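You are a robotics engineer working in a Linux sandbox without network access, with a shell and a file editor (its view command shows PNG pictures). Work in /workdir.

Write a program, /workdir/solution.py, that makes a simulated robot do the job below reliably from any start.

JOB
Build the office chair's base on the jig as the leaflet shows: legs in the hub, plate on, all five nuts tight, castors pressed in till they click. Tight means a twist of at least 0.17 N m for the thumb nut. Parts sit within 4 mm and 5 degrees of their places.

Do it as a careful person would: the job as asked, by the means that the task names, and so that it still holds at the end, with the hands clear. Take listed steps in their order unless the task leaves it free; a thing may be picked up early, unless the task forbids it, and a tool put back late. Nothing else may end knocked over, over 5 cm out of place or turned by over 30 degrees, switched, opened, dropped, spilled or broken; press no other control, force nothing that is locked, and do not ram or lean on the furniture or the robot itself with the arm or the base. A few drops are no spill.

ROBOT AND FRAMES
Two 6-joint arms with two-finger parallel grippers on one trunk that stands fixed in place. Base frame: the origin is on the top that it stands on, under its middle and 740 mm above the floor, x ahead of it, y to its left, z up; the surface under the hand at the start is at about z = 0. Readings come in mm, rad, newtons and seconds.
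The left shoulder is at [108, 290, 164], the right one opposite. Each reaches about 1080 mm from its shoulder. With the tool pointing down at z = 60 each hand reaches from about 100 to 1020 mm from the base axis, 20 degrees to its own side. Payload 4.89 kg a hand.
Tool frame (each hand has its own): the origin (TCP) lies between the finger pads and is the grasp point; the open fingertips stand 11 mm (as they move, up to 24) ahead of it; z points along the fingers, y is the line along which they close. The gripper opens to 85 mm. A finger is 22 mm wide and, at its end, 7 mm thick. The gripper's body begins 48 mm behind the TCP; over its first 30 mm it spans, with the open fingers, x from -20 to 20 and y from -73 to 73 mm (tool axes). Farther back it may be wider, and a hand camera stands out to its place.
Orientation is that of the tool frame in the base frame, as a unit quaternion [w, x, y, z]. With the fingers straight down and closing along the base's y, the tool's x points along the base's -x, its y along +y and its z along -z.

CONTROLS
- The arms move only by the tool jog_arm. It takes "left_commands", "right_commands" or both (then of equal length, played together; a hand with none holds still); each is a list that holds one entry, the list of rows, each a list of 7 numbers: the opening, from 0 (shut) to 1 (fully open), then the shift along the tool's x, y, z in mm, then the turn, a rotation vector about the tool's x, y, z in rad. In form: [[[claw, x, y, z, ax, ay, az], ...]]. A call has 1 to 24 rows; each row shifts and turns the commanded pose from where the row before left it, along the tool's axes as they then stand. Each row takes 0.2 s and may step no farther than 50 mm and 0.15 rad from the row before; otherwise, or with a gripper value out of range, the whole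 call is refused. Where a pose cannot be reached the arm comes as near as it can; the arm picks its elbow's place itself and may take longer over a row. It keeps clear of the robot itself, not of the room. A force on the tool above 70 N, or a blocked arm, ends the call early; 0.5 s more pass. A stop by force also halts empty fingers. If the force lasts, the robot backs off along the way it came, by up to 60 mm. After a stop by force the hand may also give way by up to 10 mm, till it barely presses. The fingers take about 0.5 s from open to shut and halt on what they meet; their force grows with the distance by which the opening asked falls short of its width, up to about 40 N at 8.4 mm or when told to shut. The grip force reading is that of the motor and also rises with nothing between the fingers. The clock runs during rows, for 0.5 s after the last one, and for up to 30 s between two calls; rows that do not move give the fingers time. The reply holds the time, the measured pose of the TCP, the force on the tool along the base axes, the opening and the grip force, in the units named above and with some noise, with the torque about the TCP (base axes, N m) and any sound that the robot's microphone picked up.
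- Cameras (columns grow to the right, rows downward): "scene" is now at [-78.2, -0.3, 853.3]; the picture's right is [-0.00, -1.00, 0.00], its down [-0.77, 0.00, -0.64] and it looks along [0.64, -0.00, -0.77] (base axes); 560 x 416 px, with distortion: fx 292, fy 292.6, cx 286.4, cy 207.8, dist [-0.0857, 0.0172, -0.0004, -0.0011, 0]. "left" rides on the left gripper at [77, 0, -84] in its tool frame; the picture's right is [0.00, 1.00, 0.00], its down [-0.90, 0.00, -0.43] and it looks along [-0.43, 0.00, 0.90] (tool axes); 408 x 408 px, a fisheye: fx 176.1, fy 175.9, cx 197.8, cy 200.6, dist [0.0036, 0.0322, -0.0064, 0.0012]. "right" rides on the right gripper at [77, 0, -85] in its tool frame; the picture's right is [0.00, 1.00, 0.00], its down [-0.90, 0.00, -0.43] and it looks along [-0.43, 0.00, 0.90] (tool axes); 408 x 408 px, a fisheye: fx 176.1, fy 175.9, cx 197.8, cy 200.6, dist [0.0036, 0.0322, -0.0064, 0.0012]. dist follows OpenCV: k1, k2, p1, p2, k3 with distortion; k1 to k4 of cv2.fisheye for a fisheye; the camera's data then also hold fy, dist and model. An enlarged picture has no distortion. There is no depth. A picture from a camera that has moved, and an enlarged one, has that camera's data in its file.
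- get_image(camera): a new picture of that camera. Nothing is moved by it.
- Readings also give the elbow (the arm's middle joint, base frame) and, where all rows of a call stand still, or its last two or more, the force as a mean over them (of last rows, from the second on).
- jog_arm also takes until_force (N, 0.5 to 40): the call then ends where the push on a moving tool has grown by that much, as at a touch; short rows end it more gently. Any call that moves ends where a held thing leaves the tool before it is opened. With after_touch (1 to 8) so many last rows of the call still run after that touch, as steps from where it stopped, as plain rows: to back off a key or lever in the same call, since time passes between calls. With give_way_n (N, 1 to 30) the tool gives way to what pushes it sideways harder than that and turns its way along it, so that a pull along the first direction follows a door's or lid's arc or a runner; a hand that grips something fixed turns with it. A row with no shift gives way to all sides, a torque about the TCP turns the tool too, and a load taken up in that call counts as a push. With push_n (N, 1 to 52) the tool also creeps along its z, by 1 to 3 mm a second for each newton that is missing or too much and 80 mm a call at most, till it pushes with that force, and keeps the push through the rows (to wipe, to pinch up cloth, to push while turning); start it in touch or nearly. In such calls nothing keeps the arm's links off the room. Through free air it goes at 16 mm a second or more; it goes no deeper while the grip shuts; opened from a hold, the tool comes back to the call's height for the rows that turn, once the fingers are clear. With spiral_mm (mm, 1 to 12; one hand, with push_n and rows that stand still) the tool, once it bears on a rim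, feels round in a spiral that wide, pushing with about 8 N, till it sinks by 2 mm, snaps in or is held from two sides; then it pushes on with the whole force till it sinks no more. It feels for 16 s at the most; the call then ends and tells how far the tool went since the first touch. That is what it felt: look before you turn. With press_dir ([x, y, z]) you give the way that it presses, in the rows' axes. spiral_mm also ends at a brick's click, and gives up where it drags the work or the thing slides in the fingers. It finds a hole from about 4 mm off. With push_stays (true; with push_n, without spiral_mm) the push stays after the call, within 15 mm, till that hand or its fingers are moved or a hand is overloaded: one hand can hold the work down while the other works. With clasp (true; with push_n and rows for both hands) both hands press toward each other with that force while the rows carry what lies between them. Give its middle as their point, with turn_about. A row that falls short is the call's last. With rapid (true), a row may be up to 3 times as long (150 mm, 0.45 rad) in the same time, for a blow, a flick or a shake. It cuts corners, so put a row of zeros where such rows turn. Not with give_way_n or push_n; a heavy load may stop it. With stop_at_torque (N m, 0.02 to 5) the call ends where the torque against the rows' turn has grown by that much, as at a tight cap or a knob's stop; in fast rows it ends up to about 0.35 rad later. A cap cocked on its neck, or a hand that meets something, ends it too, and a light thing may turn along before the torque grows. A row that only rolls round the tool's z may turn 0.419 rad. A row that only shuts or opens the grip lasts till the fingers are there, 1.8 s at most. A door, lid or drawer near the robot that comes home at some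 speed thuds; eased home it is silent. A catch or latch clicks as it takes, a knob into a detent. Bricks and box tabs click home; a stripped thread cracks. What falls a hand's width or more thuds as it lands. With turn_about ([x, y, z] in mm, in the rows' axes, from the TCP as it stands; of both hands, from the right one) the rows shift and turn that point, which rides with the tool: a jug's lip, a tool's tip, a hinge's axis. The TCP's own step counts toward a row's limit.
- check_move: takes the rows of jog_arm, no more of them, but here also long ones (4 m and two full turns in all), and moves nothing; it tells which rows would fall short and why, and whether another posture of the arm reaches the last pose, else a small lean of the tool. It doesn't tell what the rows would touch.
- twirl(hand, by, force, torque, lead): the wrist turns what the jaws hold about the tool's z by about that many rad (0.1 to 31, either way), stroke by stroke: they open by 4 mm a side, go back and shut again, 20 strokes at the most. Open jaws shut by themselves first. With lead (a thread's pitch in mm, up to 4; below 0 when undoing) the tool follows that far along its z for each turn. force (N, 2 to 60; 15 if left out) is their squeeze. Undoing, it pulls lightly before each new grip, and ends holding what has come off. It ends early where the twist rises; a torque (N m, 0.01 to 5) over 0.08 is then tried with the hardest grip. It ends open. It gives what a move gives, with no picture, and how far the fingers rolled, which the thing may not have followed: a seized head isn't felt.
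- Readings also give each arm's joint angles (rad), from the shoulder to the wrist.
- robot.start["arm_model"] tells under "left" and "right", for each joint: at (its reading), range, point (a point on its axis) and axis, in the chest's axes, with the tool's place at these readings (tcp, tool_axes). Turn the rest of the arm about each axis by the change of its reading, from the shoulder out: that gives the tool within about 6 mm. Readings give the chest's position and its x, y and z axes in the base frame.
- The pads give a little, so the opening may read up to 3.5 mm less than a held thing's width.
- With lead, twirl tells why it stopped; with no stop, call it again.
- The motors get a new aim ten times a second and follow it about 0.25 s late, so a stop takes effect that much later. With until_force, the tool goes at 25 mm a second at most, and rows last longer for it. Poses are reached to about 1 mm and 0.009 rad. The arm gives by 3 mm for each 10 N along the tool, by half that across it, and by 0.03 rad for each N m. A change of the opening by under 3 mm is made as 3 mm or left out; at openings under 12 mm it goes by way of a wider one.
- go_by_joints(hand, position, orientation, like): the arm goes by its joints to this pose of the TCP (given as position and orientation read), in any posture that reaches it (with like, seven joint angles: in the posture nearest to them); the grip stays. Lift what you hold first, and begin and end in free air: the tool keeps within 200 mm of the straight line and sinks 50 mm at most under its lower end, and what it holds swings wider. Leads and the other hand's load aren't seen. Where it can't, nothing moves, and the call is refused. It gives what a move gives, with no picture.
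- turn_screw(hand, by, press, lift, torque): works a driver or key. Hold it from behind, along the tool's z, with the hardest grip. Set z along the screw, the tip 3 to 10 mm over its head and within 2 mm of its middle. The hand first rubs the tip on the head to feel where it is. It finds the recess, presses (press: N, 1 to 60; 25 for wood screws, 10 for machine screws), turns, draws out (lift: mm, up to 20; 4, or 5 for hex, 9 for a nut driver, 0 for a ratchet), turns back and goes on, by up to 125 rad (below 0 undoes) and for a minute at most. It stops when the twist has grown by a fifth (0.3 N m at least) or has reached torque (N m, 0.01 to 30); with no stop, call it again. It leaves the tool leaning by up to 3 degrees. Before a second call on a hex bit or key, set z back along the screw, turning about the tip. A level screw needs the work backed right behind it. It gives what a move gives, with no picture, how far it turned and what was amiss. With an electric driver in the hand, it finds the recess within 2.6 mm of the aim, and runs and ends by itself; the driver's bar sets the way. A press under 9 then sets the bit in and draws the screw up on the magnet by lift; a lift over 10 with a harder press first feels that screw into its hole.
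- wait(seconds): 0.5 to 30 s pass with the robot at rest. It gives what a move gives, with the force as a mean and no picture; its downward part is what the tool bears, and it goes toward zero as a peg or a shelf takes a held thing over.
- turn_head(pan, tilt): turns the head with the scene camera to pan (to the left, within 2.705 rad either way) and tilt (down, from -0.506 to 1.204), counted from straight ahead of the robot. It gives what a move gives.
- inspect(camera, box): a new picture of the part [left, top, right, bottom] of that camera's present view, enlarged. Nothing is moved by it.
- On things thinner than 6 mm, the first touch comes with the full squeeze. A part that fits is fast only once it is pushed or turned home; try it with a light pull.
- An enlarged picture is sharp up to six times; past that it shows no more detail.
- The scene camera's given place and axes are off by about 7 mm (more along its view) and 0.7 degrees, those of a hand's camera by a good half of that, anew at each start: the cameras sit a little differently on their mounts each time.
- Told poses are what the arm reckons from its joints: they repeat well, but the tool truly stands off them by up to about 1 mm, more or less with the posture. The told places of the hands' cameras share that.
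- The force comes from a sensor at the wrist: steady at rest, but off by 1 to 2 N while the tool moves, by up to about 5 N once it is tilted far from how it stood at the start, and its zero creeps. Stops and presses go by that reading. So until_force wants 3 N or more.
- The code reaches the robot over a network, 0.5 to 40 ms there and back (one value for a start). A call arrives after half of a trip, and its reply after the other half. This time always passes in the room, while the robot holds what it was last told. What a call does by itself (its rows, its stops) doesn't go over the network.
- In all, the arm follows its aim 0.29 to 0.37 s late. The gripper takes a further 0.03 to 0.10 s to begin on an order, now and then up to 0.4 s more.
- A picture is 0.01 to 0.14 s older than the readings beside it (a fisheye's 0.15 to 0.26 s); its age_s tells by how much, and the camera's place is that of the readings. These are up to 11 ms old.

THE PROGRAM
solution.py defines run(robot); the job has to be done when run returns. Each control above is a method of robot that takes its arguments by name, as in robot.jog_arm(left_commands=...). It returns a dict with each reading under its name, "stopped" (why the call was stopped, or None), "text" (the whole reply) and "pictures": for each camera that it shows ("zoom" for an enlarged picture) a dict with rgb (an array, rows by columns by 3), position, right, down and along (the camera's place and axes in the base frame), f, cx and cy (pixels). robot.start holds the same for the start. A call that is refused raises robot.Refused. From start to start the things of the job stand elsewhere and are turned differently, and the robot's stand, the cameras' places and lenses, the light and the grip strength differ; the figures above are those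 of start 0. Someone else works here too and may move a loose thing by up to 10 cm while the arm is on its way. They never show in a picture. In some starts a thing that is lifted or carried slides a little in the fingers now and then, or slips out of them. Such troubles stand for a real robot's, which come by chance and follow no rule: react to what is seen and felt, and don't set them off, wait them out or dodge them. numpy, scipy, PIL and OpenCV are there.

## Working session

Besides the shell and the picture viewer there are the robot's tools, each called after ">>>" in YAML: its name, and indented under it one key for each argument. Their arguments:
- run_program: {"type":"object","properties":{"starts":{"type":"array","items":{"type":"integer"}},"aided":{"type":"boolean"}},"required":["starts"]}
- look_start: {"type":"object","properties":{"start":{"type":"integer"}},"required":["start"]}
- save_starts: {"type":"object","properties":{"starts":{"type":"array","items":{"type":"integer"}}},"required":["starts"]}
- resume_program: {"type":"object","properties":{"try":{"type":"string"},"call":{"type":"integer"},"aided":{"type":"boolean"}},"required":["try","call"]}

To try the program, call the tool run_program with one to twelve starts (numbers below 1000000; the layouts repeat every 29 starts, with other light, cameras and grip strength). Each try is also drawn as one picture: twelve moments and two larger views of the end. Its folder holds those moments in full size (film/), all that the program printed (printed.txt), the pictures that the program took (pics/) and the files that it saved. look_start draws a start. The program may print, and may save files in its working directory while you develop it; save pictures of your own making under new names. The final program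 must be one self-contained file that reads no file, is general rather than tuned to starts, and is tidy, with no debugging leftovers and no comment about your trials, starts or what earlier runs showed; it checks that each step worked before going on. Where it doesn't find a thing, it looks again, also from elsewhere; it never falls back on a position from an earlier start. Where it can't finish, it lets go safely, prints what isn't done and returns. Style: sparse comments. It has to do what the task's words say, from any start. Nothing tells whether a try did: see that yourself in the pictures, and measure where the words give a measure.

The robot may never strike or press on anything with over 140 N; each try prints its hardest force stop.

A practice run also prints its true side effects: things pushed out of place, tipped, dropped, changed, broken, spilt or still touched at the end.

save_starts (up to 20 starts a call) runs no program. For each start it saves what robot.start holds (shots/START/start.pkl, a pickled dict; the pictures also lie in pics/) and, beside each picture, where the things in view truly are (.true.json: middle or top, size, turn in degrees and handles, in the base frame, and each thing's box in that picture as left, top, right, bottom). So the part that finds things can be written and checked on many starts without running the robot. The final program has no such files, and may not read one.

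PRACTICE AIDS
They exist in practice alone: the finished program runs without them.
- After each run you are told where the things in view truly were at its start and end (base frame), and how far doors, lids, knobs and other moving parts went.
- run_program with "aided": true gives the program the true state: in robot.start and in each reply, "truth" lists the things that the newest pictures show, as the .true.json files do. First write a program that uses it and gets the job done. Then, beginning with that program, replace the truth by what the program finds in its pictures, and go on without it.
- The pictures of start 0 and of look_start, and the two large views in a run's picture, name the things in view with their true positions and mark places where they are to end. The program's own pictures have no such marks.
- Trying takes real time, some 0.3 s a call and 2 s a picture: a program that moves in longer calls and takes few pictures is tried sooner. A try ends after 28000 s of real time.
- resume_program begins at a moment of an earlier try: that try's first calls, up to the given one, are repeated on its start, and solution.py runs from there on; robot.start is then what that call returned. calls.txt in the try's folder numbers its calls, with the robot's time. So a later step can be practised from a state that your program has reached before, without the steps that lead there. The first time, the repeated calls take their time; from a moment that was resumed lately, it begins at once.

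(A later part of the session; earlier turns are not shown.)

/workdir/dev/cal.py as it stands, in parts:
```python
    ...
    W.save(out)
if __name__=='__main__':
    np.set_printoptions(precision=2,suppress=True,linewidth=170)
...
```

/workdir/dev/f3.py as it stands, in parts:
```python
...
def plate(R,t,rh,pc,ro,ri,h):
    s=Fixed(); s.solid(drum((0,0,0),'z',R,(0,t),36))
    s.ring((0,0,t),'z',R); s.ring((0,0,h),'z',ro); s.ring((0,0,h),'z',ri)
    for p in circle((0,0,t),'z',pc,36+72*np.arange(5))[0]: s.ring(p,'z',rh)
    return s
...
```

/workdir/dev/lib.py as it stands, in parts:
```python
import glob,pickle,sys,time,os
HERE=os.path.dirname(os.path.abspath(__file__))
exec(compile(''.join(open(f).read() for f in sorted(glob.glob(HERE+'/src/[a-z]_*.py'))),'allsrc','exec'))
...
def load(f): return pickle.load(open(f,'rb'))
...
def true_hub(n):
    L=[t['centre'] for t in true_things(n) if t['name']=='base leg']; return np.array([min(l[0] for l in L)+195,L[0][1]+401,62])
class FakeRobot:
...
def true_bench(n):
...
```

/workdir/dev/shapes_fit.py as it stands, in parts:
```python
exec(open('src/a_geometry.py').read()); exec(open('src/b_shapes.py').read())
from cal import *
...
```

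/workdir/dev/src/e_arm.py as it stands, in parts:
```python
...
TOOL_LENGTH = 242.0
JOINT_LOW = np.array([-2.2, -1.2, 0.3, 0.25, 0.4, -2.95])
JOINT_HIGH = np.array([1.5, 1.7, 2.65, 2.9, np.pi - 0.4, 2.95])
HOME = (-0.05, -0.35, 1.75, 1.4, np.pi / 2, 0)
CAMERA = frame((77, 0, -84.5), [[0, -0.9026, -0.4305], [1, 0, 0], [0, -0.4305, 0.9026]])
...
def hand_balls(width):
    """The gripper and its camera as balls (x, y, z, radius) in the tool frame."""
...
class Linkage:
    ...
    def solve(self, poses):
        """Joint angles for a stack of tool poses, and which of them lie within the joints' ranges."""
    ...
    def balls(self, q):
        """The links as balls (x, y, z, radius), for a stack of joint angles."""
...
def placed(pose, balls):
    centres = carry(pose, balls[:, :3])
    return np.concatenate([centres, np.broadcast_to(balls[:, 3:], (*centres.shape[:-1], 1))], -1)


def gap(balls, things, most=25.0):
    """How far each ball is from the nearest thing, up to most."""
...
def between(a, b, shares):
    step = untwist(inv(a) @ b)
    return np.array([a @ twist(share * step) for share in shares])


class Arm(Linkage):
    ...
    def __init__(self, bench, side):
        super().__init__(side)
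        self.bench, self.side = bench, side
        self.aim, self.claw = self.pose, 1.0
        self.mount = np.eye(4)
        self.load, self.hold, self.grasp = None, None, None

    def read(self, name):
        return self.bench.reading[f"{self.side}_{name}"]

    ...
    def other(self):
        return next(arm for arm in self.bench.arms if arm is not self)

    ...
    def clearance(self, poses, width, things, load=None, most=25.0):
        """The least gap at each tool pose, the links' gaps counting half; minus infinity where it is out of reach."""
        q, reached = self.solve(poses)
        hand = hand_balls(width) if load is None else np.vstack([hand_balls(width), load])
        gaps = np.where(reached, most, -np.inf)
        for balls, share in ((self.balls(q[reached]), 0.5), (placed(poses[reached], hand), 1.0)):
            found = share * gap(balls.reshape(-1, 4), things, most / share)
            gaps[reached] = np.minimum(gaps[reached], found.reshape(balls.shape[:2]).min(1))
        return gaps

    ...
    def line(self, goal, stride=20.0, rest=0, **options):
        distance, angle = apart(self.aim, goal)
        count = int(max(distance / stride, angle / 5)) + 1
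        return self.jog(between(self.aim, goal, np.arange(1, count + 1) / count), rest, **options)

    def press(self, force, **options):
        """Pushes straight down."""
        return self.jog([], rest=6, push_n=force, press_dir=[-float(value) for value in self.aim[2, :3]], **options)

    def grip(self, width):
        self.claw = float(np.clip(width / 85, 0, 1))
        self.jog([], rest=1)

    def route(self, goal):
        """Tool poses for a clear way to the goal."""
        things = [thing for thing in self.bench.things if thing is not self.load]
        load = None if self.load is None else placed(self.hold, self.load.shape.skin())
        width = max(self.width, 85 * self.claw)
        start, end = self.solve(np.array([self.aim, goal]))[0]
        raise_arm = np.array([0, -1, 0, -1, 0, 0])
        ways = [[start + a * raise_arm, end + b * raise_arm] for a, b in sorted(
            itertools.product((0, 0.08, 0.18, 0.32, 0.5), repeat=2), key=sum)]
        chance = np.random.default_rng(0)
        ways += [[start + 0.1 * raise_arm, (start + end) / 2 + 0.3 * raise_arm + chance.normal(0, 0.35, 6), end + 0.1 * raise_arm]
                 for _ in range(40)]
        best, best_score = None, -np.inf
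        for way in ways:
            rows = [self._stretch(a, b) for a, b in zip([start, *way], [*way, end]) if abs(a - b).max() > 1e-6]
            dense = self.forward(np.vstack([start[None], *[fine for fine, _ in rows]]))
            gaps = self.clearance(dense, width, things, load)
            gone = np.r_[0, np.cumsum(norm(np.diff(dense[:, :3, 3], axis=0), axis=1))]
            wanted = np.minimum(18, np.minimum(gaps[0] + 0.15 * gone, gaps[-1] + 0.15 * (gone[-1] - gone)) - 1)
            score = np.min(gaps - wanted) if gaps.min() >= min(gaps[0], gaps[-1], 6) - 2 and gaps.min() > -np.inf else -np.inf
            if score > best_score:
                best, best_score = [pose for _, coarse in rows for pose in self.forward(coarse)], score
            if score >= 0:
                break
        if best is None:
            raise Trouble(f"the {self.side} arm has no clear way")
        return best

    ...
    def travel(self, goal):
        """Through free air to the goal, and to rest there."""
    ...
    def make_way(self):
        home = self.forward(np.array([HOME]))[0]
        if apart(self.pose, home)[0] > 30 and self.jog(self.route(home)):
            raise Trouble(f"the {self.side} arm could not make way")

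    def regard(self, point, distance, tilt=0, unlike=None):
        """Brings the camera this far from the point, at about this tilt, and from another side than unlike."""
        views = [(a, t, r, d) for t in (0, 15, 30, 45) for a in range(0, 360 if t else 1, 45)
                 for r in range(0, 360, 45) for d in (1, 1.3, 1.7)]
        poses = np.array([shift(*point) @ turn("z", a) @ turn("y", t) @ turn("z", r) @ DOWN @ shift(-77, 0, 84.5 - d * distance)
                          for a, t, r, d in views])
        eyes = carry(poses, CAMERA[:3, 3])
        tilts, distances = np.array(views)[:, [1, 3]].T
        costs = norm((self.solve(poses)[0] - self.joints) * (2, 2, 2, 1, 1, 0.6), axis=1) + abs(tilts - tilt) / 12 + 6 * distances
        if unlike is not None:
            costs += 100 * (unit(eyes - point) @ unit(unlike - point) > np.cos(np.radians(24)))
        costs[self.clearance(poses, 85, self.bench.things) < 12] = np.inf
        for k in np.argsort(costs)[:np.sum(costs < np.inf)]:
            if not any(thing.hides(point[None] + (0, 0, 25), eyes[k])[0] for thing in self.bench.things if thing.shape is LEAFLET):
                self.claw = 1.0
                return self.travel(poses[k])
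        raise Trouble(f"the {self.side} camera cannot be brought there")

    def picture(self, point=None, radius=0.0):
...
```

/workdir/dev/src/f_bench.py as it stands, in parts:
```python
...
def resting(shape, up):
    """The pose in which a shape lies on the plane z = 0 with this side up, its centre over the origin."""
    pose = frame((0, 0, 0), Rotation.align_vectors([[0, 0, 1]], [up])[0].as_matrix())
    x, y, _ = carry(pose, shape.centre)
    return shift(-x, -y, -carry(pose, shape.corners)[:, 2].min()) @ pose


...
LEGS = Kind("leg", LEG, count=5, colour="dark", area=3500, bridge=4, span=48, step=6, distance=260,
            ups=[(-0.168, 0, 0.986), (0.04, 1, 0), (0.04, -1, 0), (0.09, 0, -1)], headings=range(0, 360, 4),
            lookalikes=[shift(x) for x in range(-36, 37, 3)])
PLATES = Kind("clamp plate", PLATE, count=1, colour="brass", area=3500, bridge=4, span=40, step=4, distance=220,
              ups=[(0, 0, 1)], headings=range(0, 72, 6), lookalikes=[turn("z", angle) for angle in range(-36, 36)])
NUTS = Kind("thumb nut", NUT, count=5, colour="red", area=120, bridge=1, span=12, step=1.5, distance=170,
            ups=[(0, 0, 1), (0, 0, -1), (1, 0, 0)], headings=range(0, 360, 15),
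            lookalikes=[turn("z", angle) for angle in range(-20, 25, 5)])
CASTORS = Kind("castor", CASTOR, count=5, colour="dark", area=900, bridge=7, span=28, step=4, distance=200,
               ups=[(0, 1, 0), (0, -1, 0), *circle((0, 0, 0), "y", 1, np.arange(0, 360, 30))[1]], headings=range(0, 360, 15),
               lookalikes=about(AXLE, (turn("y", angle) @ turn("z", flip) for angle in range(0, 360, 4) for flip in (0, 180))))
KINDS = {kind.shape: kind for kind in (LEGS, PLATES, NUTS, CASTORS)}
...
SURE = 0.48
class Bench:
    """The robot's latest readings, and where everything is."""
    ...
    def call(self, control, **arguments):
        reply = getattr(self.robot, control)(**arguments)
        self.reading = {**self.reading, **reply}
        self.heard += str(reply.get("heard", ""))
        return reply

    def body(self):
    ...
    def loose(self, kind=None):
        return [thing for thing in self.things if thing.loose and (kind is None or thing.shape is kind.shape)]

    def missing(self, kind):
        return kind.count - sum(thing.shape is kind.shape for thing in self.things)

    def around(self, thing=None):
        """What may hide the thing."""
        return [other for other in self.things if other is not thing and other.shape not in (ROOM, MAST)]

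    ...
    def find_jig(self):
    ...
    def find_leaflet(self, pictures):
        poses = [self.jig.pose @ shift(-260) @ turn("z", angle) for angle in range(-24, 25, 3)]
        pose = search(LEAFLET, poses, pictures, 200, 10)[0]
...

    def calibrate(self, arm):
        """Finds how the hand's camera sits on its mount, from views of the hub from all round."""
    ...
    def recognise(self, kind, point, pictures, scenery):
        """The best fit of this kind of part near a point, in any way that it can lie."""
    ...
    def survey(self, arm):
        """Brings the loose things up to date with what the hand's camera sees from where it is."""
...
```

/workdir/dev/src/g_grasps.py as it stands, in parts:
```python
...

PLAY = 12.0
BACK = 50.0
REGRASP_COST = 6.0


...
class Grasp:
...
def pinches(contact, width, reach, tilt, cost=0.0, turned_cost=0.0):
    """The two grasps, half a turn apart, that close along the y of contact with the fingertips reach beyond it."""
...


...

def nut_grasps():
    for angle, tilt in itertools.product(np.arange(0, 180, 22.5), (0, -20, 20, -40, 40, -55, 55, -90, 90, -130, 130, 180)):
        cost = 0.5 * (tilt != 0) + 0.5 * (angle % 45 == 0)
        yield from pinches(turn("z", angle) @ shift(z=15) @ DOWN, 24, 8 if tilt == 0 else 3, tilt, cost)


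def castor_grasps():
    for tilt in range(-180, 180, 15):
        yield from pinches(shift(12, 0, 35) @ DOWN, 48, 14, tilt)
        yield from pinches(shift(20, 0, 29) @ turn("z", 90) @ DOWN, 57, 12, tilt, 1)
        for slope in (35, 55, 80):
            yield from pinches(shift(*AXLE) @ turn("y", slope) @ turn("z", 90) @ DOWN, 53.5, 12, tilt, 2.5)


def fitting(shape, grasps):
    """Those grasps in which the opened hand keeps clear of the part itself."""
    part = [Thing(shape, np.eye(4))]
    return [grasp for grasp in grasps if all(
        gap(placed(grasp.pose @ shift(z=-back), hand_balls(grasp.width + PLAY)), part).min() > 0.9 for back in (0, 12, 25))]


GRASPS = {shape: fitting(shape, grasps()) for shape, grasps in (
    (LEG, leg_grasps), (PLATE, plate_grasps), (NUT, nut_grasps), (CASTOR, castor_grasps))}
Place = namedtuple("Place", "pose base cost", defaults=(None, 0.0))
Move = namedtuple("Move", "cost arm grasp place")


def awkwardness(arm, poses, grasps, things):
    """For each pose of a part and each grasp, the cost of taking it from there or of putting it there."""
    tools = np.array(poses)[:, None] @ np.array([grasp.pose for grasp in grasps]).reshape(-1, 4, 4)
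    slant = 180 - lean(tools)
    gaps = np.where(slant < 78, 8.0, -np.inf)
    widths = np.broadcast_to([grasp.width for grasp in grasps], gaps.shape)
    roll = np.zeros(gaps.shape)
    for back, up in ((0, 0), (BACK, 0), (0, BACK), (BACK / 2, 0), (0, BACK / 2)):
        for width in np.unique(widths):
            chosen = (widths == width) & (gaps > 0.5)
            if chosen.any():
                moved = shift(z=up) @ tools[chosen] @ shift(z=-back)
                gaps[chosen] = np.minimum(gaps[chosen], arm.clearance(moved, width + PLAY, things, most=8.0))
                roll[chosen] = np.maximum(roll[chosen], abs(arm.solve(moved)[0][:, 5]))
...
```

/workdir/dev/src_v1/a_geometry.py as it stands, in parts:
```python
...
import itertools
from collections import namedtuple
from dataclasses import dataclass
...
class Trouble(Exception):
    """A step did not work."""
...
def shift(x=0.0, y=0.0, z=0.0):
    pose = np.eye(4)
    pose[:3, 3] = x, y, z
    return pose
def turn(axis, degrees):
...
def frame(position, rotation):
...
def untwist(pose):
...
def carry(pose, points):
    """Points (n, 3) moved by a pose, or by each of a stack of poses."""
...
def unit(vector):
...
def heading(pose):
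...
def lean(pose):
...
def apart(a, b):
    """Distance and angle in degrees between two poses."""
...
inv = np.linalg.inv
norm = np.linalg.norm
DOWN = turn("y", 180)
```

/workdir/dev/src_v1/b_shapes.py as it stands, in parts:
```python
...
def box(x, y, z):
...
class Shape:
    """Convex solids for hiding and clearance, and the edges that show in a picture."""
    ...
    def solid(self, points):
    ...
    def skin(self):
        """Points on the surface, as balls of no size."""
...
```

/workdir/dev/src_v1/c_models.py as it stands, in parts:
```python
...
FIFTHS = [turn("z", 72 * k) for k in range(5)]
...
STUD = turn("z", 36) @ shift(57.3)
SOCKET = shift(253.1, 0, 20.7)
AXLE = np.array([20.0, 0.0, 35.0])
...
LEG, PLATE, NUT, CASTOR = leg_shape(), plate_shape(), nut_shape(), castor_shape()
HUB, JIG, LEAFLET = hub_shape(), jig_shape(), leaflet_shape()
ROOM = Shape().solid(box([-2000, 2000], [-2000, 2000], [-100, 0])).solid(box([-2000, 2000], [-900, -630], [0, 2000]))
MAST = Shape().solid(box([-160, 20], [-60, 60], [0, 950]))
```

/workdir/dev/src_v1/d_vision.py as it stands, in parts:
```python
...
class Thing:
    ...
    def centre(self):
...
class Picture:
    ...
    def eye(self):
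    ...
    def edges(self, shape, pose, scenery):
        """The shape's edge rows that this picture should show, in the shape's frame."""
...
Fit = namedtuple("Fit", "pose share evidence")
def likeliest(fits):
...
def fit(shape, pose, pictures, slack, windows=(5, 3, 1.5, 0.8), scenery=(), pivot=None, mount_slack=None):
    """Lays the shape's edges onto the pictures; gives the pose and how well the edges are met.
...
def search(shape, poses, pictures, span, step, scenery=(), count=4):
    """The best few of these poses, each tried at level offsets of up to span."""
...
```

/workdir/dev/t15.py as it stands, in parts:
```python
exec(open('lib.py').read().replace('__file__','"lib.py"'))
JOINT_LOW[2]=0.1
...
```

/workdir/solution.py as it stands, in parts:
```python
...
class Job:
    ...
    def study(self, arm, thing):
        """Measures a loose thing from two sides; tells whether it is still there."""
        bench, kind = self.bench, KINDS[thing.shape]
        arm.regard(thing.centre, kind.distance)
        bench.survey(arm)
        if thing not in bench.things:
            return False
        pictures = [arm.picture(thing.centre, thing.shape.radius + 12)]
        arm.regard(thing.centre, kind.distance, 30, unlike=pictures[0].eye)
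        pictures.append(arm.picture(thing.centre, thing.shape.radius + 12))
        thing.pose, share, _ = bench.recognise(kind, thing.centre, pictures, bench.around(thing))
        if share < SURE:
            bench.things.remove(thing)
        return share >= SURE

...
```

```bash
cd /workdir/dev; cp -r src src_v2; python3 - <<'E'
import re
def sub(f,a,b,n=1):
    s=open(f).read(); assert s.count(a)>=1,(f,a); open(f,'w').write(s.replace(a,b) if n==0 else s.replace(a,b,n))
sub('src/a_geometry.py','from collections import namedtuple','from collections import Counter, namedtuple')
sub('src/c_models.py','MAST = Shape().solid(box([-160, 20], [-60, 60], [0, 950]))','MAST = Shape().solid(box([-160, 20], [-60, 60], [0, 950]))\nPARKED = Shape().solid(box([270, 510], [-480, -235], [365, 700]))')
sub('src/e_arm.py','JOINT_LOW = np.array([-2.2, -1.2, 0.3, 0.25, 0.4, -2.95])\nJOINT_HIGH = np.array([1.5, 1.7, 2.65, 2.9, np.pi - 0.4, 2.95])','JOINT_LOW = np.array([-2.2, -1.2, 0.25, 0.25, 0.4, -3.0])\nJOINT_HIGH = np.array([1.5, 1.7, 2.65, 3.0, np.pi - 0.4, 3.0])')
sub('src/e_arm.py','''        self.mount = np.eye(4)
''','''        self.mount = np.eye(4)
        self.parked = Thing(PARKED, self.mirror)
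''')
sub('src/e_arm.py','''        for balls, share in ((self.balls(q[reached]), 0.5), (placed(poses[reached], hand), 1.0)):
            found = share * gap(balls.reshape(-1, 4), things, most / share)''','''        for balls, share in ((self.balls(q[reached]) + (0, 0, 0, 4), 0.5), (placed(poses[reached], hand), 1.0)):
            found = share * gap(balls.reshape(-1, 4), [*things, self.other.parked], most / share)''')
sub('src/f_bench.py','''        reply = getattr(self.robot, control)(**arguments)
''','''        try:
            reply = getattr(self.robot, control)(**arguments)
        except self.robot.Refused as refusal:
            raise Trouble(f"{control} was refused: {refusal}") from refusal
''')
s=open('src/g_grasps.py').read()
s=s[:s.index('def nut_grasps')]+'''def nut_grasps():
    for angle, tilt in itertools.product(np.arange(0, 180, 22.5), (0, -20, 20, -40, 40, -55, 55, -90, 90, -130, 130, 180)):
        cost = 0.5 * (tilt != 0) + 0.5 * (angle % 45 == 0)
        yield from pinches(turn("z", angle) @ shift(z=15) @ DOWN, 24, 8 if tilt == 0 else 3, tilt, cost)
    for angle, aside in itertools.product(range(0, 180, 15), (-5, 5)):
        yield from pinches(turn("z", angle) @ shift(aside, 0, 15) @ DOWN, 24, 1, 0, 4)


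def castor_grasps():
    for tilt in range(-180, 180, 15):
        yield from pinches(shift(12, 0, 35) @ DOWN, FLATS, 14, tilt)
        yield from pinches(shift(20, 0, 29) @ turn("z", 90) @ DOWN, 57, 12, tilt, 1)
        for slope in (35, 55, 80):
            yield from pinches(shift(*AXLE) @ turn("y", slope) @ turn("z", 90) @ DOWN, 53.5, 12, tilt, 2.5)
    for tilt in (-55, -50):
        yield from pinches(shift(12, 0, 35) @ DOWN, FLATS, 14, tilt)
    for slope, tilt in itertools.product(range(0, 180, 15), (-90, 90)):
        yield from pinches(shift(*AXLE) @ turn("y", slope) @ turn("z", 90) @ DOWN, 55, -8, tilt, 4)


def leaflet_grasps():
    for y in (-40, 0, 40):
        yield from pinches(shift(-152.5, y, 263) @ turn("y", -30.2) @ turn("z", 90) @ DOWN, 26, 25, 0, abs(y) / 40)


def fitting(shape, grasps):
    """Those grasps in which the opened hand keeps clear of the part itself."""
    part = [Thing(shape, np.eye(4))]
    return [grasp for grasp in grasps if all(
        gap(placed(grasp.pose @ shift(z=-back), hand_balls(grasp.width + PLAY)), part).min() > 0.9 for back in (0, 12, 25))]


GRASPS = {shape: fitting(shape, grasps()) for shape, grasps in (
    (LEG, leg_grasps), (PLATE, plate_grasps), (NUT, nut_grasps), (CASTOR, castor_grasps), (LEAFLET, leaflet_grasps))}
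Place = namedtuple("Place", "pose base cost", defaults=(None, 0.0))
Move = namedtuple("Move", "cost thing arm grasp place")


def without(things, unwanted):
    return [thing for thing in things if thing is not unwanted]


def awkwardness(arm, poses, grasps, things):
    """For each pose of a part and each grasp, the cost of taking it from there or of putting it there."""
    tools = np.array(poses)[:, None] @ np.array([grasp.pose for grasp in grasps]).reshape(-1, 4, 4)
    slant = 180 - lean(tools)
    gaps = np.where(slant < 78, 8.0, -np.inf)
    widths = np.broadcast_to([grasp.width for grasp in grasps], gaps.shape)
    roll = np.zeros(gaps.shape)
    for back, up in ((0, 0), (BACK, 0), (0, BACK), (BACK / 2, 0), (0, BACK / 2)):
        for width in np.unique(widths):
            chosen = (widths == width) & (gaps > 0.5)
            if chosen.any():
                moved = shift(z=up) @ tools[chosen] @ shift(z=-back)
                gaps[chosen] = np.minimum(gaps[chosen], arm.clearance(moved, width + PLAY, things, most=8.0))
                roll[chosen] = np.maximum(roll[chosen], abs(arm.solve(moved)[0][:, 5]))
    return np.where((gaps > 0.5) & (roll < 2.96), (slant / 40) ** 2 + 10 / gaps.clip(0.5) - 1.25 + 8 * (roll - 2.55).clip(0), np.inf)


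def plan(arms, things, parts, goals, stops, dislikes):
    """The first move of the cheapest way to get one of the parts to a goal; it may be taken anew at the stops."""
    grasps, places = GRASPS[parts[0].shape], goals + stops
    own = np.array([[grasp.cost + dislikes[arm, grasp] for grasp in grasps] for arm in arms])
    take = own + [[awkwardness(arm, [part.pose], grasps, without(things, part))[0] for arm in arms] for part in parts]
    put = np.full((len(places), *own.shape), np.inf)
    for k, arm in enumerate(arms):
        useful = np.flatnonzero((take[:, k].min(0) < np.inf) | bool(stops and take.min() < np.inf))
        put[:, k, useful] = awkwardness(arm, [place.pose for place in places], [grasps[g] for g in useful],
                                        things if len(parts) > 1 else without(things, parts[0]))
    put += np.array([place.cost for place in places])[:, None, None]
    onward = np.r_[np.zeros(len(goals)), np.full(len(stops), np.inf)]
    for _ in range(3):
        in_hand = (put + onward[:, None, None]).min(0)
        onward[len(goals):] = (put[len(goals):] + own + in_hand).min((1, 2)) + REGRASP_COST
    costs = take[:, None] + put + onward[:, None, None]
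    t, p, k, g = np.unravel_index(np.argmin(costs), costs.shape)
    return Move(costs[t, p, k, g], parts[t], arms[k], grasps[g], places[p])
'''
s=s.replace('REGRASP_COST = 6.0','REGRASP_COST = 6.0\nFLATS = 48.0')
open('src/g_grasps.py','w').write(s)
E
cat > src/h_job.py <<'E'


# ---------------------------------------------------------------- handling

# entry: the height over its seat at which a part first meets it; focus, radius: what to look at for that
Joint = namedtuple("Joint", "entry focus radius")
JOINTS = {LEG: Joint(39, (60, 0, -15), 85), PLATE: Joint(10, (0, 0, -5), 90),
          NUT: Joint(2, (0, 0, 0), 50), CASTOR: Joint(22, (8, 0, 10), 68)}
THREAD = 5.3
TORQUE = 0.26


def name(thing):
    return KINDS[thing.shape].name if thing.shape in KINDS else "leaflet"


def seated(pose, goal):
    step = untwist(inv(goal) @ pose)
    return norm(step[:2]) < 3.5 and -7 < step[2] < 3.5 and np.degrees(norm(step[3:])) < 9


class Hands:
    """Looks at, takes, fits and lets go of single things."""

    def __init__(self, robot):
        self.bench = Bench(robot)

    def look_at(self, point, distance):
        """Surveys the bench around a point with whichever camera gets there."""
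        bench = self.bench
        for arm in bench.arms[::1 if point[1] > 0 else -1]:
            if arm.regard(point, distance):
                return bench.survey(arm)

    def study(self, arm, thing):
        """Measures a loose thing from two sides; tells whether it is still there."""
        bench, kind = self.bench, KINDS[thing.shape]
        arm = next((arm for arm in (arm, arm.other) if arm.regard(thing.centre, kind.distance)), None)
        if arm is None:
            raise Trouble(f"no camera can be brought to the {kind.name}")
        bench.survey(arm)
        if thing not in bench.things:
            return False
        pictures = [arm.picture(thing.centre, thing.shape.radius + 12)]
        if arm.regard(thing.centre, kind.distance, 30, unlike=pictures[0].eye):
            pictures.append(arm.picture(thing.centre, thing.shape.radius + 12))
        scenery = bench.around(thing)
        thing.pose, share, _ = likeliest([fit(thing.shape, thing.pose, pictures, (5, 5, 3, 5, 5, 10), scenery=scenery),
                                          bench.recognise(kind, thing.centre, pictures, scenery)])
        if share < SURE:
            bench.things.remove(thing)
        return share >= SURE

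    def glance(self, arm, thing, slack=(1.5, 1.5, 0.1, 0.3, 0.3, 1)):
        """Fits the thing to one picture; the slack is across and along the line of sight."""
        picture = arm.picture(thing.centre, thing.shape.radius + 8)
        sight = Rotation.align_vectors([unit(thing.centre - picture.eye)], [[0, 0, 1]])[0].as_matrix()
        return fit(thing.shape, thing.pose, [picture], slack, (3, 1.5, 0.8), self.bench.around(thing), frame(thing.centre, sight))

    def approach(self, arm, thing, grasp):
        """Brings the open fingers round the thing, after a last look at it."""
        arm.claw = (grasp.width + PLAY) / 85
        arm.travel(thing.pose @ grasp.pose @ shift(z=-BACK))
        if thing.shape in KINDS:
            pose, share, _ = self.glance(arm, thing)
            if share < SURE:
                raise Trouble(f"the {name(thing)} is no longer where it was")
            thing.pose = pose
        if arm.line(thing.pose @ grasp.pose, stride=5, rest=1, until_force=8):
            arm.back_off()
            raise Trouble(f"the fingers met something by the {name(thing)}")

    def take(self, arm, thing, grasp):
        self.approach(arm, thing, grasp)
        arm.grip(0)
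        arm.load, arm.hold, arm.grasp = thing, inv(grasp.pose), grasp
        if thing.shape in KINDS and abs(arm.width - grasp.width) > 5:
            arm.let_go()
            raise Trouble(f"the fingers did not close well on the {name(thing)}")

    def lift(self, arm):
        if arm.line(shift(z=BACK) @ arm.aim, stride=5, until_force=14) and arm.holding:
            thing = arm.let_go()
            raise Trouble(f"the {name(thing)} is caught")
        arm.check_load()

    def measure_hold(self, arm):
        """Finds how the part sits in the fingers, where it may have slid; gives the picture."""
        arm.check_load()
        thing, joint, tool = arm.load, JOINTS[arm.load.shape], arm.pose
        picture = arm.picture(carry(tool @ arm.hold, joint.focus), joint.radius)
        slack = (2, 0.4, 2, 1.5, 3, 2)
        found = [fit(thing.shape, tool @ arm.hold, [picture], slack, pivot=tool)]
        if found[0].share < 0.7:
            slid = [tool @ shift(x, 0, z) @ turn("y", angle) @ arm.hold
                    for x, z, angle in itertools.product(range(-12, 13, 3), range(-9, 16, 3), range(-24, 25, 4))]
            found += [fit(thing.shape, pose, [picture], slack, pivot=tool) for pose in search(thing.shape, slid, [picture], 0, 2.5)]
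        thing.pose, share, _ = likeliest(found)
        if share < 0.4:
            raise Trouble(f"the {name(thing)} does not show clearly in the fingers")
        arm.hold = inv(tool) @ thing.pose
        return picture

    def hover(self, arm, place, height):
        """Holds the part over the place; gives the place as the hand's camera sees it."""
        for _ in range(3):
            before = arm.hold
            arm.travel(shift(z=height) @ place.pose @ inv(arm.hold))
            picture = self.measure_hold(arm)
            if np.max(np.divide(apart(before, arm.hold), (5, 6))) < 1:
                break
            grasp = Grasp(inv(arm.hold), arm.width, 0)
            if awkwardness(arm, [place.pose], [grasp], without(self.bench.things, arm.load)).min() == np.inf:
                raise Trouble(f"the {name(arm.load)} has slid too far in the fingers")
        base = place.base
        if base is None:
            return place.pose
        scenery = [thing for thing in self.bench.around() if thing.shape is not base.shape]
        pose, share, _ = fit(base.shape, base.pose, [picture], (1.5, 1.5, 0.1, 0.05, 0.05, 0.3), (3, 1.5, 0.8), scenery,
                             shift(*carry(place.pose, JOINTS[arm.load.shape].focus)))
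        return pose @ inv(base.pose) @ place.pose if share > 0.35 else place.pose

    def set_down(self, arm, place):
        goal = self.hover(arm, place, 30) @ inv(arm.hold)
        arm.line(shift(z=-8) @ goal, stride=3, until_force=4)
        arm.let_go()

    def insert(self, arm, place):
        """Lowers the held part into its seat and feels for the way in where it bears on the rim."""
        entry = JOINTS[arm.load.shape].entry

        def height():
            arm.check_load()
            return (inv(goal) @ arm.pose @ arm.hold)[2, 3]

        for _ in range(3):
            goal = self.hover(arm, place, entry + 16)
            arm.line(shift(z=entry + 5) @ goal @ inv(arm.hold), rest=1)
            arm.line(shift(z=-3) @ goal @ inv(arm.hold), stride=2.5 if entry > 5 else 1, until_force=5 if entry > 5 else 3)
            if height() > 3.5:
                arm.press(11, spiral_mm=4)
            if height() > 3.5:
                self.measure_hold(arm)
            if height() <= 3.5:
                return
            arm.line(shift(z=entry + 16 - height()) @ arm.aim, stride=5)
        raise Trouble(f"the {name(arm.load)} does not go into its seat")

    def press_home(self, arm):
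        """Presses the held castor ever harder; tells whether it clicked."""
        top, self.bench.heard = arm.pose[2, 3], ""
        for force in range(18, 53, 4):
            arm.press(force)
            clicked = "snap" in self.bench.heard or "click" in self.bench.heard
            if clicked or arm.pose[2, 3] < top - 7:
                break
        arm.press(2)
        return clicked

    def twirl(self, arm, angle):
        """Turns the nut between the fingers until it resists or has made this angle; gives why it stopped."""
        rolled, stopped = 0.0, None
        while not stopped and rolled < abs(angle) - 1:
            reply = self.bench.call("twirl", hand=arm.side, by=float(np.sign(angle) * min(31, abs(angle) - rolled)),
                                    lead=float(np.sign(angle)), torque=TORQUE if angle > 0 else 2 * TORQUE)
            rolled, stopped = rolled + max(abs(reply.get("fingers rolled", 0)), 1), reply["stopped"]
        arm.aim = arm.pose
        arm.grip(24 + PLAY)
        arm.back_off()
        return stopped or ""

    def tighten(self, nut, seat):
        """Runs the nut down its stud to the torque, and sees that it has come down on the plate."""
        bench = self.bench
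        nut.pose = seat @ shift(z=np.clip((inv(seat) @ nut.pose)[2, 3], 0, THREAD)) @ turn("z", heading(inv(seat) @ nut.pose))
        grasps = [grasp for grasp in GRASPS[NUT] if lean(grasp.pose) > 179 and grasp.cost < 1]
        costs = [awkwardness(arm, [nut.pose], grasps, without(bench.things, nut))[0]
                 + norm(arm.solve(nut.pose @ np.array([grasp.pose for grasp in grasps]))[0] - arm.joints, axis=1) / 4
                 for arm in bench.arms]
        k, g = np.unravel_index(np.argmin(costs), np.shape(costs))
        if costs[k][g] == np.inf:
            raise Trouble("no hand gets straight over the thumb nut")
        arm = bench.arms[k]
        self.approach(arm, nut, grasps[g])
        above = nut.pose @ grasps[g].pose @ shift(z=-BACK)
        stopped = self.twirl(arm, 2 * np.pi * (THREAD + 2.5))
        arm.travel(above)
        picture = arm.picture(nut.centre, NUT.radius + 10)
        nut.pose, share, _ = likeliest([fit(NUT, nut.pose @ shift(z=-drop) @ turn("z", angle), [picture], (0.3, 0.3, 2, 0.5, 0.5, 8),
                                            (2, 1.2, 0.8), bench.around(nut)) for drop in (0, 2.5, 5) for angle in (0, 15, 30)])
        if "torque" not in stopped or share < SURE:
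            raise Trouble("the thumb nut did not come tight")
        if (inv(seat) @ nut.pose)[2, 3] > THREAD / 2:
            self.approach(arm, nut, min(grasps, key=lambda grasp: apart(nut.pose @ grasp.pose, above)[1]))
            self.twirl(arm, -2 * np.pi * (THREAD / 2 + 1))
            raise Trouble("the thumb nut stuck above the plate")

    def measure_leaflet(self):
        bench, pictures = self.bench, []
        for arm, y in ((bench.right, -80), (bench.left, 80)):
            if arm.regard(carry(bench.leaflet.pose, (50, y, 0)), 520):
                pictures.append(arm.picture())
        if pictures:
            bench.find_leaflet(pictures)

    def slide_leaflet(self, goal):
        bench = self.bench
        cost, leaflet, arm, grasp, _ = plan(bench.arms, bench.things, [bench.leaflet], [Place(goal)], [], Counter())
        if cost == np.inf:
            raise Trouble("the leaflet is out of reach")
        self.take(arm, leaflet, grasp)
        for pose in (shift(z=5) @ leaflet.pose, shift(z=5) @ goal, goal):
            if arm.line(pose @ grasp.pose, stride=5, until_force=8):
                break
        arm.let_go()
        self.measure_leaflet()
        if apart(leaflet.pose, goal)[0] > 15:
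            raise Trouble("the leaflet did not slide to where it should")


# ---------------------------------------------------------------- the job

SWIVEL_COST = 40.0
ATTEMPTS = 7


class Job(Hands):
    def __init__(self, robot):
        super().__init__(robot)
        self.dislikes, self.move, self.leaflet_home = Counter(), None, None
        self.steps = [("finding the jig", self.get_bearings)]
        self.steps += [(f"leg {n}", self.fit_leg, FIFTHS[k]) for n, k in enumerate((1, 2, 0, 3, 4), 1)]
        self.steps += [("clamp plate", self.fit_plate)]
        self.steps += [(f"thumb nut {n}", self.fit_nut, FIFTHS[k]) for n, k in enumerate((0, 2, 4, 1, 3), 1)]
        self.steps += [(f"castor {n}", self.fit_castor, FIFTHS[k]) for n, k in enumerate((0, 4, 1, 3, 2), 1)]

    def get_bearings(self):
        bench = self.bench
        bench.find_jig()
        self.measure_leaflet()
        self.leaflet_home = bench.leaflet.pose
        for arm, spots in ((bench.left, [(-20, 170), (-200, 380), (100, 400)]), (bench.right, [(-30, -400)])):
            bench.calibrate(arm)
            for x, y in spots:
                self.look_at(carry(bench.jig.pose, (x, y, 0)), 380)
        self.look_for(*KINDS.values())

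    def look_for(self, *kinds):
        """Goes over the table until no part of these kinds is missing."""
        bench = self.bench
        spots = list(carry(bench.jig.pose, box((-330, -90, 150), range(-480, 481, 240), [0])))
        point = carry(bench.jig.pose, (0, -400 if bench.missing(LEGS) else 400, 0))
        while spots and any(bench.missing(kind) for kind in kinds):
            spots.sort(key=lambda spot: -norm(spot - point))
            self.look_at(spots.pop(), 280)

    def fit_leg(self, fifth):
        self.mount(LEGS, [Place(self.bench.hub.pose @ fifth, self.bench.hub)]).loose = False

    def fit_plate(self):
        self.mount(PLATES, [Place(self.bench.hub.pose @ fifth, self.bench.hub) for fifth in FIFTHS]).loose = False

    def fit_nut(self, fifth):
        hub = self.bench.hub.pose
        seat = hub @ fifth @ STUD @ shift(z=3)
        nut = self.mount(NUTS, [Place(seat @ shift(z=THREAD) @ turn("z", angle), Thing(PLATE, hub)) for angle in range(0, 360, 15)])
        self.tighten(nut, seat)
        nut.loose = False

    def fit_castor(self, fifth):
        """The wheels trail outward as the leaflet draws them, unless no arm can set them so."""
        leg = Thing(LEG, self.bench.hub.pose @ fifth)
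        self.mount(CASTORS, [Place(leg.pose @ SOCKET @ turn("z", angle), leg, SWIVEL_COST * (angle != 0))
                             for angle in range(0, 360, 30)]).loose = False

    def mount(self, kind, goals):
        """Brings a part of this kind to one of the goals, by as many moves as that takes."""
        bench = self.bench
        for _ in range(10):
            move = self.next_move(kind, goals)
            if move is None:
                continue
            _, thing, arm, grasp, place = self.move = move
            final = any(place is goal for goal in goals)
            there = final and seated(thing.pose, place.pose)
            if there and kind is not CASTORS:
                return thing
            self.take(arm, thing, grasp)
            if not there:
                self.lift(arm)
                if place.base is None:
                    self.set_down(arm, place)
                    continue
                self.insert(arm, place)
            fast = not final or kind is not CASTORS or self.press_home(arm)
            arm.let_go()
            thing.pose = place.pose
            if not fast:
                self.dislikes.update({key: 20 for key in itertools.product(bench.arms, GRASPS[CASTOR]) if key[1].width != FLATS})
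                raise Trouble("the castor did not click")
            if final:
                pose, share, _ = self.glance(arm, thing, (3, 3, 1.5, 1.5, 1.5, 20 if kind is NUTS else 3))
                if kind is not CASTORS and (share < SURE or not any(seated(pose, goal.pose) for goal in goals)):
                    raise Trouble(f"the {kind.name} does not lie in its seat")
                return thing
        raise Trouble(f"no {kind.name} could be brought to its seat")

    def next_move(self, kind, goals):
        """A move of a freshly measured part; None where the bench had to be changed or seen anew first."""
        bench, future = self.bench, Thing(kind.shape, goals[0].pose)
        parts = [thing for thing in bench.loose(kind) if self.crowds(thing, future)][:1] or bench.loose(kind)
        if not parts:
            self.look_for(kind)
            if not bench.loose(kind):
                raise Trouble(f"a {kind.name} is missing")
            return None
        for thing in bench.loose():
            if thing not in parts and (self.crowds(thing, future) or kind is LEGS and self.shuts_in(thing, future)):
                return self.put_aside(thing)
        move = self.best_move(bench.things, parts, goals)
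        if move.cost > 2.5 * REGRASP_COST and self.make_room(move, parts, goals):
            return None
        if move.cost == np.inf:
            for thing in parts:
                self.study(bench.left if thing.centre[1] > 0 else bench.right, thing)
            raise Trouble(f"there is no way to take a {kind.name} to its seat")
        if not self.study(move.arm, move.thing):
            return None
        there = [goal for goal in goals if seated(move.thing.pose, goal.pose) and goal.cost < move.cost + 1]
        move = self.best_move(bench.things, [move.thing], there or goals)
        return move if move.cost < np.inf else None

    def best_move(self, things, parts, goals):
        move = plan(self.bench.arms, things, parts, goals, [], self.dislikes)
        if move.cost < REGRASP_COST + 2:
            return move
        stops = self.open_places(parts[0], parts[0].shape is NUT) + self.free_sockets(parts)
        return plan(self.bench.arms, things, parts, goals, stops, self.dislikes)

    def crowds(self, thing, other):
        return gap(placed(thing.pose, thing.shape.skin()), [other]).min() < 6

    def shuts_in(self, thing, other):
        """Whether the thing would be much harder to take with the other beside it."""
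        if thing.shape is LEG or gap(placed(thing.pose, thing.shape.skin()), [other], 100).min() > 90:
            return False
        grasps, fixed = GRASPS[thing.shape], [each for each in self.bench.things if not each.loose]
        now, later = (min(np.min(awkwardness(arm, [thing.pose], grasps, things) + [grasp.cost for grasp in grasps])
                          for arm in self.bench.arms) for things in (fixed, [*fixed, other]))
        return later > max(now + 3, 6)

    def open_places(self, thing, on_board=False):
        """Ways to lay the thing on the open table, or on the board between the legs."""
        bench, radius = self.bench, thing.shape.radius
        things = bench.around(thing) + [Thing(LEG, bench.hub.pose @ fifth) for fifth in FIFTHS]
        points = carry(bench.jig.pose, box(np.arange(radius - 215, 265 - radius, 25), np.arange(radius - 560, 610 - radius, 25), [0]))
        room = np.min([gap(np.c_[points + (0, 0, z), 0 * points[:, 0]], things, radius + 70) for z in (6, 40, 75)], axis=0) - radius
        spots = []
        for k in np.argsort(norm(points - thing.centre, axis=1) / 15 - room):
            if len(spots) < 3 and room[k] > 10 and all(norm(points[k] - spot) > 180 for spot in spots):
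                spots.append(points[k])
        for fifth in FIFTHS * on_board:
            point = carry(bench.jig.pose @ fifth, (-170, 0, 12))
            if all(norm(other.centre - point) > other.shape.radius + radius + 20 for other in without(bench.loose(), thing)):
                spots.append(point)
        ups = KINDS[thing.shape].ups[:{NUT: 3, CASTOR: 2}.get(thing.shape, 1)]
        return [Place(shift(*spot) @ turn("z", angle) @ resting(thing.shape, up), cost=0.3 * rank)
                for rank, spot in enumerate(spots) for up in ups for angle in range(0, 360, 60)]

    def free_sockets(self, parts):
        bench = self.bench
        taken = [thing.pose[:3, 3] for thing in bench.things if thing.shape is CASTOR and [thing] != parts]
        legs = [Thing(LEG, bench.hub.pose @ fifth) for fifth in FIFTHS if parts[0].shape is CASTOR]
        return [Place(leg.pose @ SOCKET @ turn("z", angle), leg) for leg in legs for angle in range(0, 360, 45)
                if all(norm(point - (leg.pose @ SOCKET)[:3, 3]) > 30 for point in taken)]

    def put_aside(self, thing):
        bench = self.bench
        if not self.study(bench.left if thing.centre[1] > 0 else bench.right, thing):
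            return
        places = self.open_places(thing)
        as_it_lies = resting(thing.shape, thing.pose[2, :3])
        places += [Place(shift(*carry(place.pose, thing.shape.centre)[:2]) @ turn("z", heading(place.pose)) @ as_it_lies, cost=4)
                   for place in places]
        move = plan(bench.arms, bench.things, [thing], places, [], self.dislikes) if places else None
        if move is None or move.cost == np.inf:
            raise Trouble(f"a {name(thing)} lies in the way and cannot be taken")
        self.move = move
        self.take(move.arm, thing, move.grasp)
        self.lift(move.arm)
        self.set_down(move.arm, move.place)

    def make_room(self, move, parts, goals):
        """Slides the leaflet aside or moves a neighbour away where that makes the job much easier."""
        bench, leaflet = self.bench, self.bench.leaflet
        others = without(bench.things, leaflet)
        best = self.best_move(others, parts, goals).cost
        if best + REGRASP_COST < move.cost:
            edge = np.c_[LEAFLET.edges[:, :3], 0 * LEAFLET.edges[:, 0]]
            options = []
            for y in sorted(range(-200, 201, 40), key=abs):
                pose = self.leaflet_home @ shift(0, y)
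                swept = placed(between(leaflet.pose, pose, np.linspace(0.1, 1, 10)), edge).reshape(-1, 4)
                if gap(swept, without(bench.around(leaflet), bench.hub)).min() > 4:
                    options.append((self.best_move([*others, Thing(LEAFLET, pose)], parts, goals).cost, y))
                    if options[-1][0] < best + 2:
                        break
            cost, y = min(options, default=(np.inf, 0))
            if cost + REGRASP_COST < move.cost:
                self.slide_leaflet(self.leaflet_home @ shift(0, y))
                return True
        if move.cost == np.inf:
            points = [goals[0].pose[:3, 3], *(part.centre for part in parts)]
            for thing in sorted(bench.loose(), key=lambda thing: min(norm(points - thing.centre, axis=1)))[:len(parts) + 4]:
                if thing not in parts and self.best_move(without(others, thing), parts, goals).cost < np.inf:
                    self.put_aside(thing)
                    return True
        return False

    def recover(self):
        """Empties the hands and looks again at where the trouble was."""
        bench = self.bench
        if self.move:
            self.dislikes[self.move.arm, self.move.grasp] += 2
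        for arm in bench.arms:
            point = arm.pose[:3, 3] * (1, 1, 0)
            if arm.load is bench.leaflet:
                arm.let_go()
            elif arm.holding:
                places = self.open_places(arm.load, arm.load.shape is NUT) + self.free_sockets([arm.load])
                costs = awkwardness(arm, [place.pose for place in places], [Grasp(inv(arm.hold), arm.width, 0)],
                                    without(bench.things, arm.load))[:, 0] + [place.cost for place in places]
                place = places[np.argmin(costs)]
                if place.base is None:
                    self.set_down(arm, place)
                else:
                    self.insert(arm, place)
                    arm.let_go()
            elif arm.load is not None:
                bench.things.remove(arm.load)
                arm.load = None
            if self.move and self.move.arm is arm:
                self.look_at(point, 300)
        self.move = None

    def attempt(self, label, action, *arguments):
        for _ in range(ATTEMPTS):
            try:
                self.recover()
                action(*arguments)
                self.move = None
                return True
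            except Trouble as trouble:
                print(f"{label}: {trouble}")
        return False

    def tidy_up(self):
        bench = self.bench
        if self.leaflet_home is not None and apart(bench.leaflet.pose, self.leaflet_home)[0] > 15:
            self.slide_leaflet(self.leaflet_home)
        for arm in bench.arms:
            arm.claw = 1.0
            arm.make_way()


def run(robot):
    job = Job(robot)
    steps = job.steps
    while steps and job.attempt(*steps[0]):
        steps.pop(0)
    if not job.attempt("tidying up", job.tidy_up):
        steps.append(("tidying up",))
    print("Not done: " + ", ".join(step[0] for step in steps) if steps else "The base is built.")
E
python3 - <<'E'
def sub(f,a,b):
    s=open(f).read(); assert s.count(a)==1,(f,a); open(f,'w').write(s.replace(a,b))
f='/workdir/dev/src/e_arm.py'
sub(f,'''                self.claw = 1.0
                return self.travel(poses[k])
        raise Trouble(f"the {self.side} camera cannot be brought there")''','''                self.claw = 1.0
                self.travel(poses[k])
                return True
        return False''')
sub(f,'''"""Brings the camera this far from the point, at about this tilt, and from another side than unlike."""''','''"""Brings the camera this far from the point, at about this tilt and on another side than unlike, if it can."""''')
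sub(f,'''    def route(self, goal):''','''    def back_off(self):
        self.line(self.aim @ shift(z=-BACK), stride=12, rest=2)

    def let_go(self):
        thing, self.load = self.load, None
        thing.pose = self.pose @ self.hold
        self.grip(max(self.width, self.grasp.width) + PLAY)
        self.back_off()
        return thing

    def check_load(self):
        if not self.holding:
            raise Trouble(f"the {self.side} hand has lost its load")

    def route(self, goal):''')
sub(f,'''HOME = (''','''PLAY = 12.0
BACK = 50.0
HOME = (''')
sub('/workdir/dev/src/g_grasps.py','''PLAY = 12.0
BACK = 50.0
''','')
E
cat > t16.py <<'E'
# offline dry run of the planner on true layouts
exec(open('lib.py').read().replace('__file__','"lib.py"'))
print({name(Thing(s,None)):len(g) for s,g in GRASPS.items()})
class Dry(Job):
    def __init__(s,n):
        Job.__init__(s,FakeRobot(n)); s.bench=true_bench(n); s.leaflet_home=s.bench.leaflet.pose; s.steps.pop(0); s.log=[]
    def study(s,arm,thing): return True
    def take(s,arm,thing,grasp):
        arm.load,arm.hold,arm.grasp=thing,inv(grasp.pose),grasp; arm.let_go=lambda: setattr(arm,'load',None); s.log.append(f'{arm.side[0].upper()}{name(thing)[:2]}{s.move.cost:.0f}')
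    def lift(s,arm): pass
    def set_down(s,arm,place): arm.load.pose=place.pose; arm.load=None; s.log[-1]+='>table'
    def insert(s,arm,place):
        if place.cost: s.log[-1]+='(SWIVEL)'
    def press_home(s,arm): return True
    def glance(s,arm,thing,slack=None): return Fit(thing.pose,1,1)
    def tighten(s,nut,seat):
        g=[g for g in GRASPS[NUT] if lean(g.pose)>179 and g.cost<1]
        c=min(awkwardness(a,[nut.pose],g,without(s.bench.things,nut)).min() for a in s.bench.arms)
        if c>2: s.log.append(f'twirl{c:.0f}')
    def slide_leaflet(s,goal):
        b=s.bench; c=plan(b.arms,b.things,[b.leaflet],[Place(goal)],[],Counter())
        s.log.append(f'LEAF{(inv(s.leaflet_home)@goal)[1,3]:.0f}[{c.arm.side[0]}{c.cost:.0f}]'); b.leaflet.pose=goal
    def recover(s): pass
ATTEMPTS=1
if __name__=='__main__':
  for n in map(int,sys.argv[1:]) if sys.argv[1:] else range(18):
    j=Dry(n); t0=time.time()
    for st in j.steps:
        ok=j.attempt(*st); j.log.append('|')
        if not ok: break
    print(n,true_hub(n)[:2],' '.join(j.log),f'{time.time()-t0:.0f}s',flush=True)
E
export OMP_NUM_THREADS=1 OPENBLAS_NUM_THREADS=1; (timeout 560 python3 t16.py 0 1 2 3 4 5 6 7 8 > o1.txt 2>&1 &) ; timeout 560 python3 t16.py 9 10 11 12 13 14 15 16 17 > o2.txt 2>&1; cat o1.txt o2.txt
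```

```text
{'leg': 55, 'clamp plate': 180, 'thumb nut': 240, 'castor': 270, 'leaflet': 6}
0 [665.  95.] Lle1 | Rle0 | Rle6 | Rle2 | Rle0 | Lcl1 | Lth0 | Lth0 | Lth0 | Lth0 | Lth2 | LEAF-80[l2] Lca4 | Lca10 Rca0 | Lca7 | Lca11 Lca0 | Lca17>table Lca9 | 18s
1 [615. -55.] Rle0 | Rle1 | LEAF120[linf] Rle0 | Rle2 | Rle0 | Lcl0 | Lth0 | Lth0 | Lth0 | Lth0 | Lca2>table Lth0 | Lca4 | Lca10 Rca0 | Lca11 Lca0 | Lca11>table Rca4 | Lca14>table Lca4 | 16s
2 [615.  45.] Rle0 | Rle0 | Rle0 | Rle2 | Rle0 | Lcl0 | Lth0 | Lth0 | Lth0 | Lth0 | Lth1 | Lca4 | Lca10 Rca0 | Lca11>table Lca4 | Lca11 Lca0 | Lca19>table Lca10 Lca0 | 18s
3 [665.  45.] Rle0 | Rle0 | Rle0 | Rle2 | Rle0 | Lcl0 | Lth0 | Lth0 | Lth0 | Lth1 | Lth6 | LEAF-40[l5] Lca12>table Lca5 | Lca11 Rca0 | Lca7 | Lca19>table Lca10 Lca0 | Lca14>table Lca4 | 23s
castor 5: there is no way to take a castor to its seat
4 [715.  -5.] Rle0 | Rle0 | Rle0 | Rle2 | Rle0 | Lcl0 | Lth0 | Lth0 | Lth0 | Lth1 | Lth2 | LEAF-80[l1] Lca13 Lca4 | Lca10 Rca0 | Lca11>table Lca4 | Lca17>table Lca10 Rca0 | | 25s
5 [665. -55.] Rle0 | Rle0 | Rle0 | Rle2 | Rle1 | Lcl0 | Lth0 | Lth0 | Lth0 | Lth0 | Lth0 | LEAF-80[r1] Lca11 Lca1 | Lca10 Rca0 | Lca11 Lca0 | Lca12 Rca0 | Lca14>table Lca4 | 23s
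{'leg': 55, 'clamp plate': 180, 'thumb nut': 240, 'castor': 270, 'leaflet': 6}
9 [715.  45.] Rle0 | Rle0 | Rle1 | Rle2 | Rle0 | Lcl0 | Lth0 | Lth0 | Lth0 | Lth0 | Lth0 | Lca47(SWIVEL) | Lca12 Rca0 | Lca12>table Lca4 | Lca15>table Rca4 | Lca18>table Lca8 | 20s
10 [665.  45.] Lca4>table Rle0 | Rle0 | Rle0 | Rle2 | Rle0 | Lcl10 | Lth0 | Lth0 | Lth0 | Lth0 | Lth0 | Rca2 | Lca1 | Lca11>table Lca4 | Rca10 | Lca14 Lca0 | 12s
11 [665.  45.] Rle0 | Rle0 | Rle1 | Rle2 | Rle0 | Lcl0 | Lth0 | Lth0 | Lth0 | Lth0 | Lth0 | LEAF40[l1] Rca3 | Lca10 Rca0 | Lca4 | Rca5 | LEAF-40[l2] Lca12>table Lca5 | 16s
castor 5: there is no way to take a castor to its seat
12 [ 715. -105.] Rle0 | Rle0 | Rle0 | Rle1 | Rle0 | Lcl0 | Lth0 | Lth0 | Lth1 | Lth0 | Lth0 | Rca12 Rca3 | Lca12 Rca0 | Lca11>table Lca4 | Rca9 | | 15s
leg 4: no leg could be brought to its seat
13 [ 615. -105.] Rle2 | Rle3 | LEAF40[r4] Rle4 | Rca3>table Rca1>table Rca1>table Rca1>table Rca1>table Rca1>table Rca1>table Rca1>table Rca1>table Rca1>table | 13s
14 [665.  45.] Rle0 | Rle0 | Rle1 | Rle2 | Rle0 | Lcl0 | Lth0 | Lth0 | Lth0 | Lth0 | Lth1 | LEAF-40[l2] Lca4 | Lca10 Rca0 | Lca6 | Rca9 | Lca15>table Lca5 | 16s
15 [615.  -5.] Rle0 | Rle0 | Rle0 | Rle2 | Rle0 | Lcl0 | Lth0 | Lth0 | Lth1 | Lth1 | Lth2 | Lca4 | Lca10 Rca0 | Lca10 Lca0 | Lca13 Rca0 | Lca12>table Lca4 | 15s
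16 [665.  -5.] Rle0 | Rle0 | Rle0 | Rle2 | Rle0 | Lcl0 | Lth0 | Lth0 | Lth0 | Lth0 | Lth0 | LEAF-40[r3] Lca4 | Lca10 Rca0 | Lca10 Lca0 | Lca18>table Lca10 Rca0 | Lca12>table Lca4 | 18s
castor 5: there is no way to take a castor to its seat
17 [715.  45.] Rle0 | Rle0 | Rle1 | Rle2 | Rle0 | Lcl0 | Lth0 | Lth0 | Lth0 | Lth1 | Lth2 | LEAF-80[l1] Lca1 | Lca1 | Lca6 | Lca17>table Lca10 Lca0 | | 13s
```

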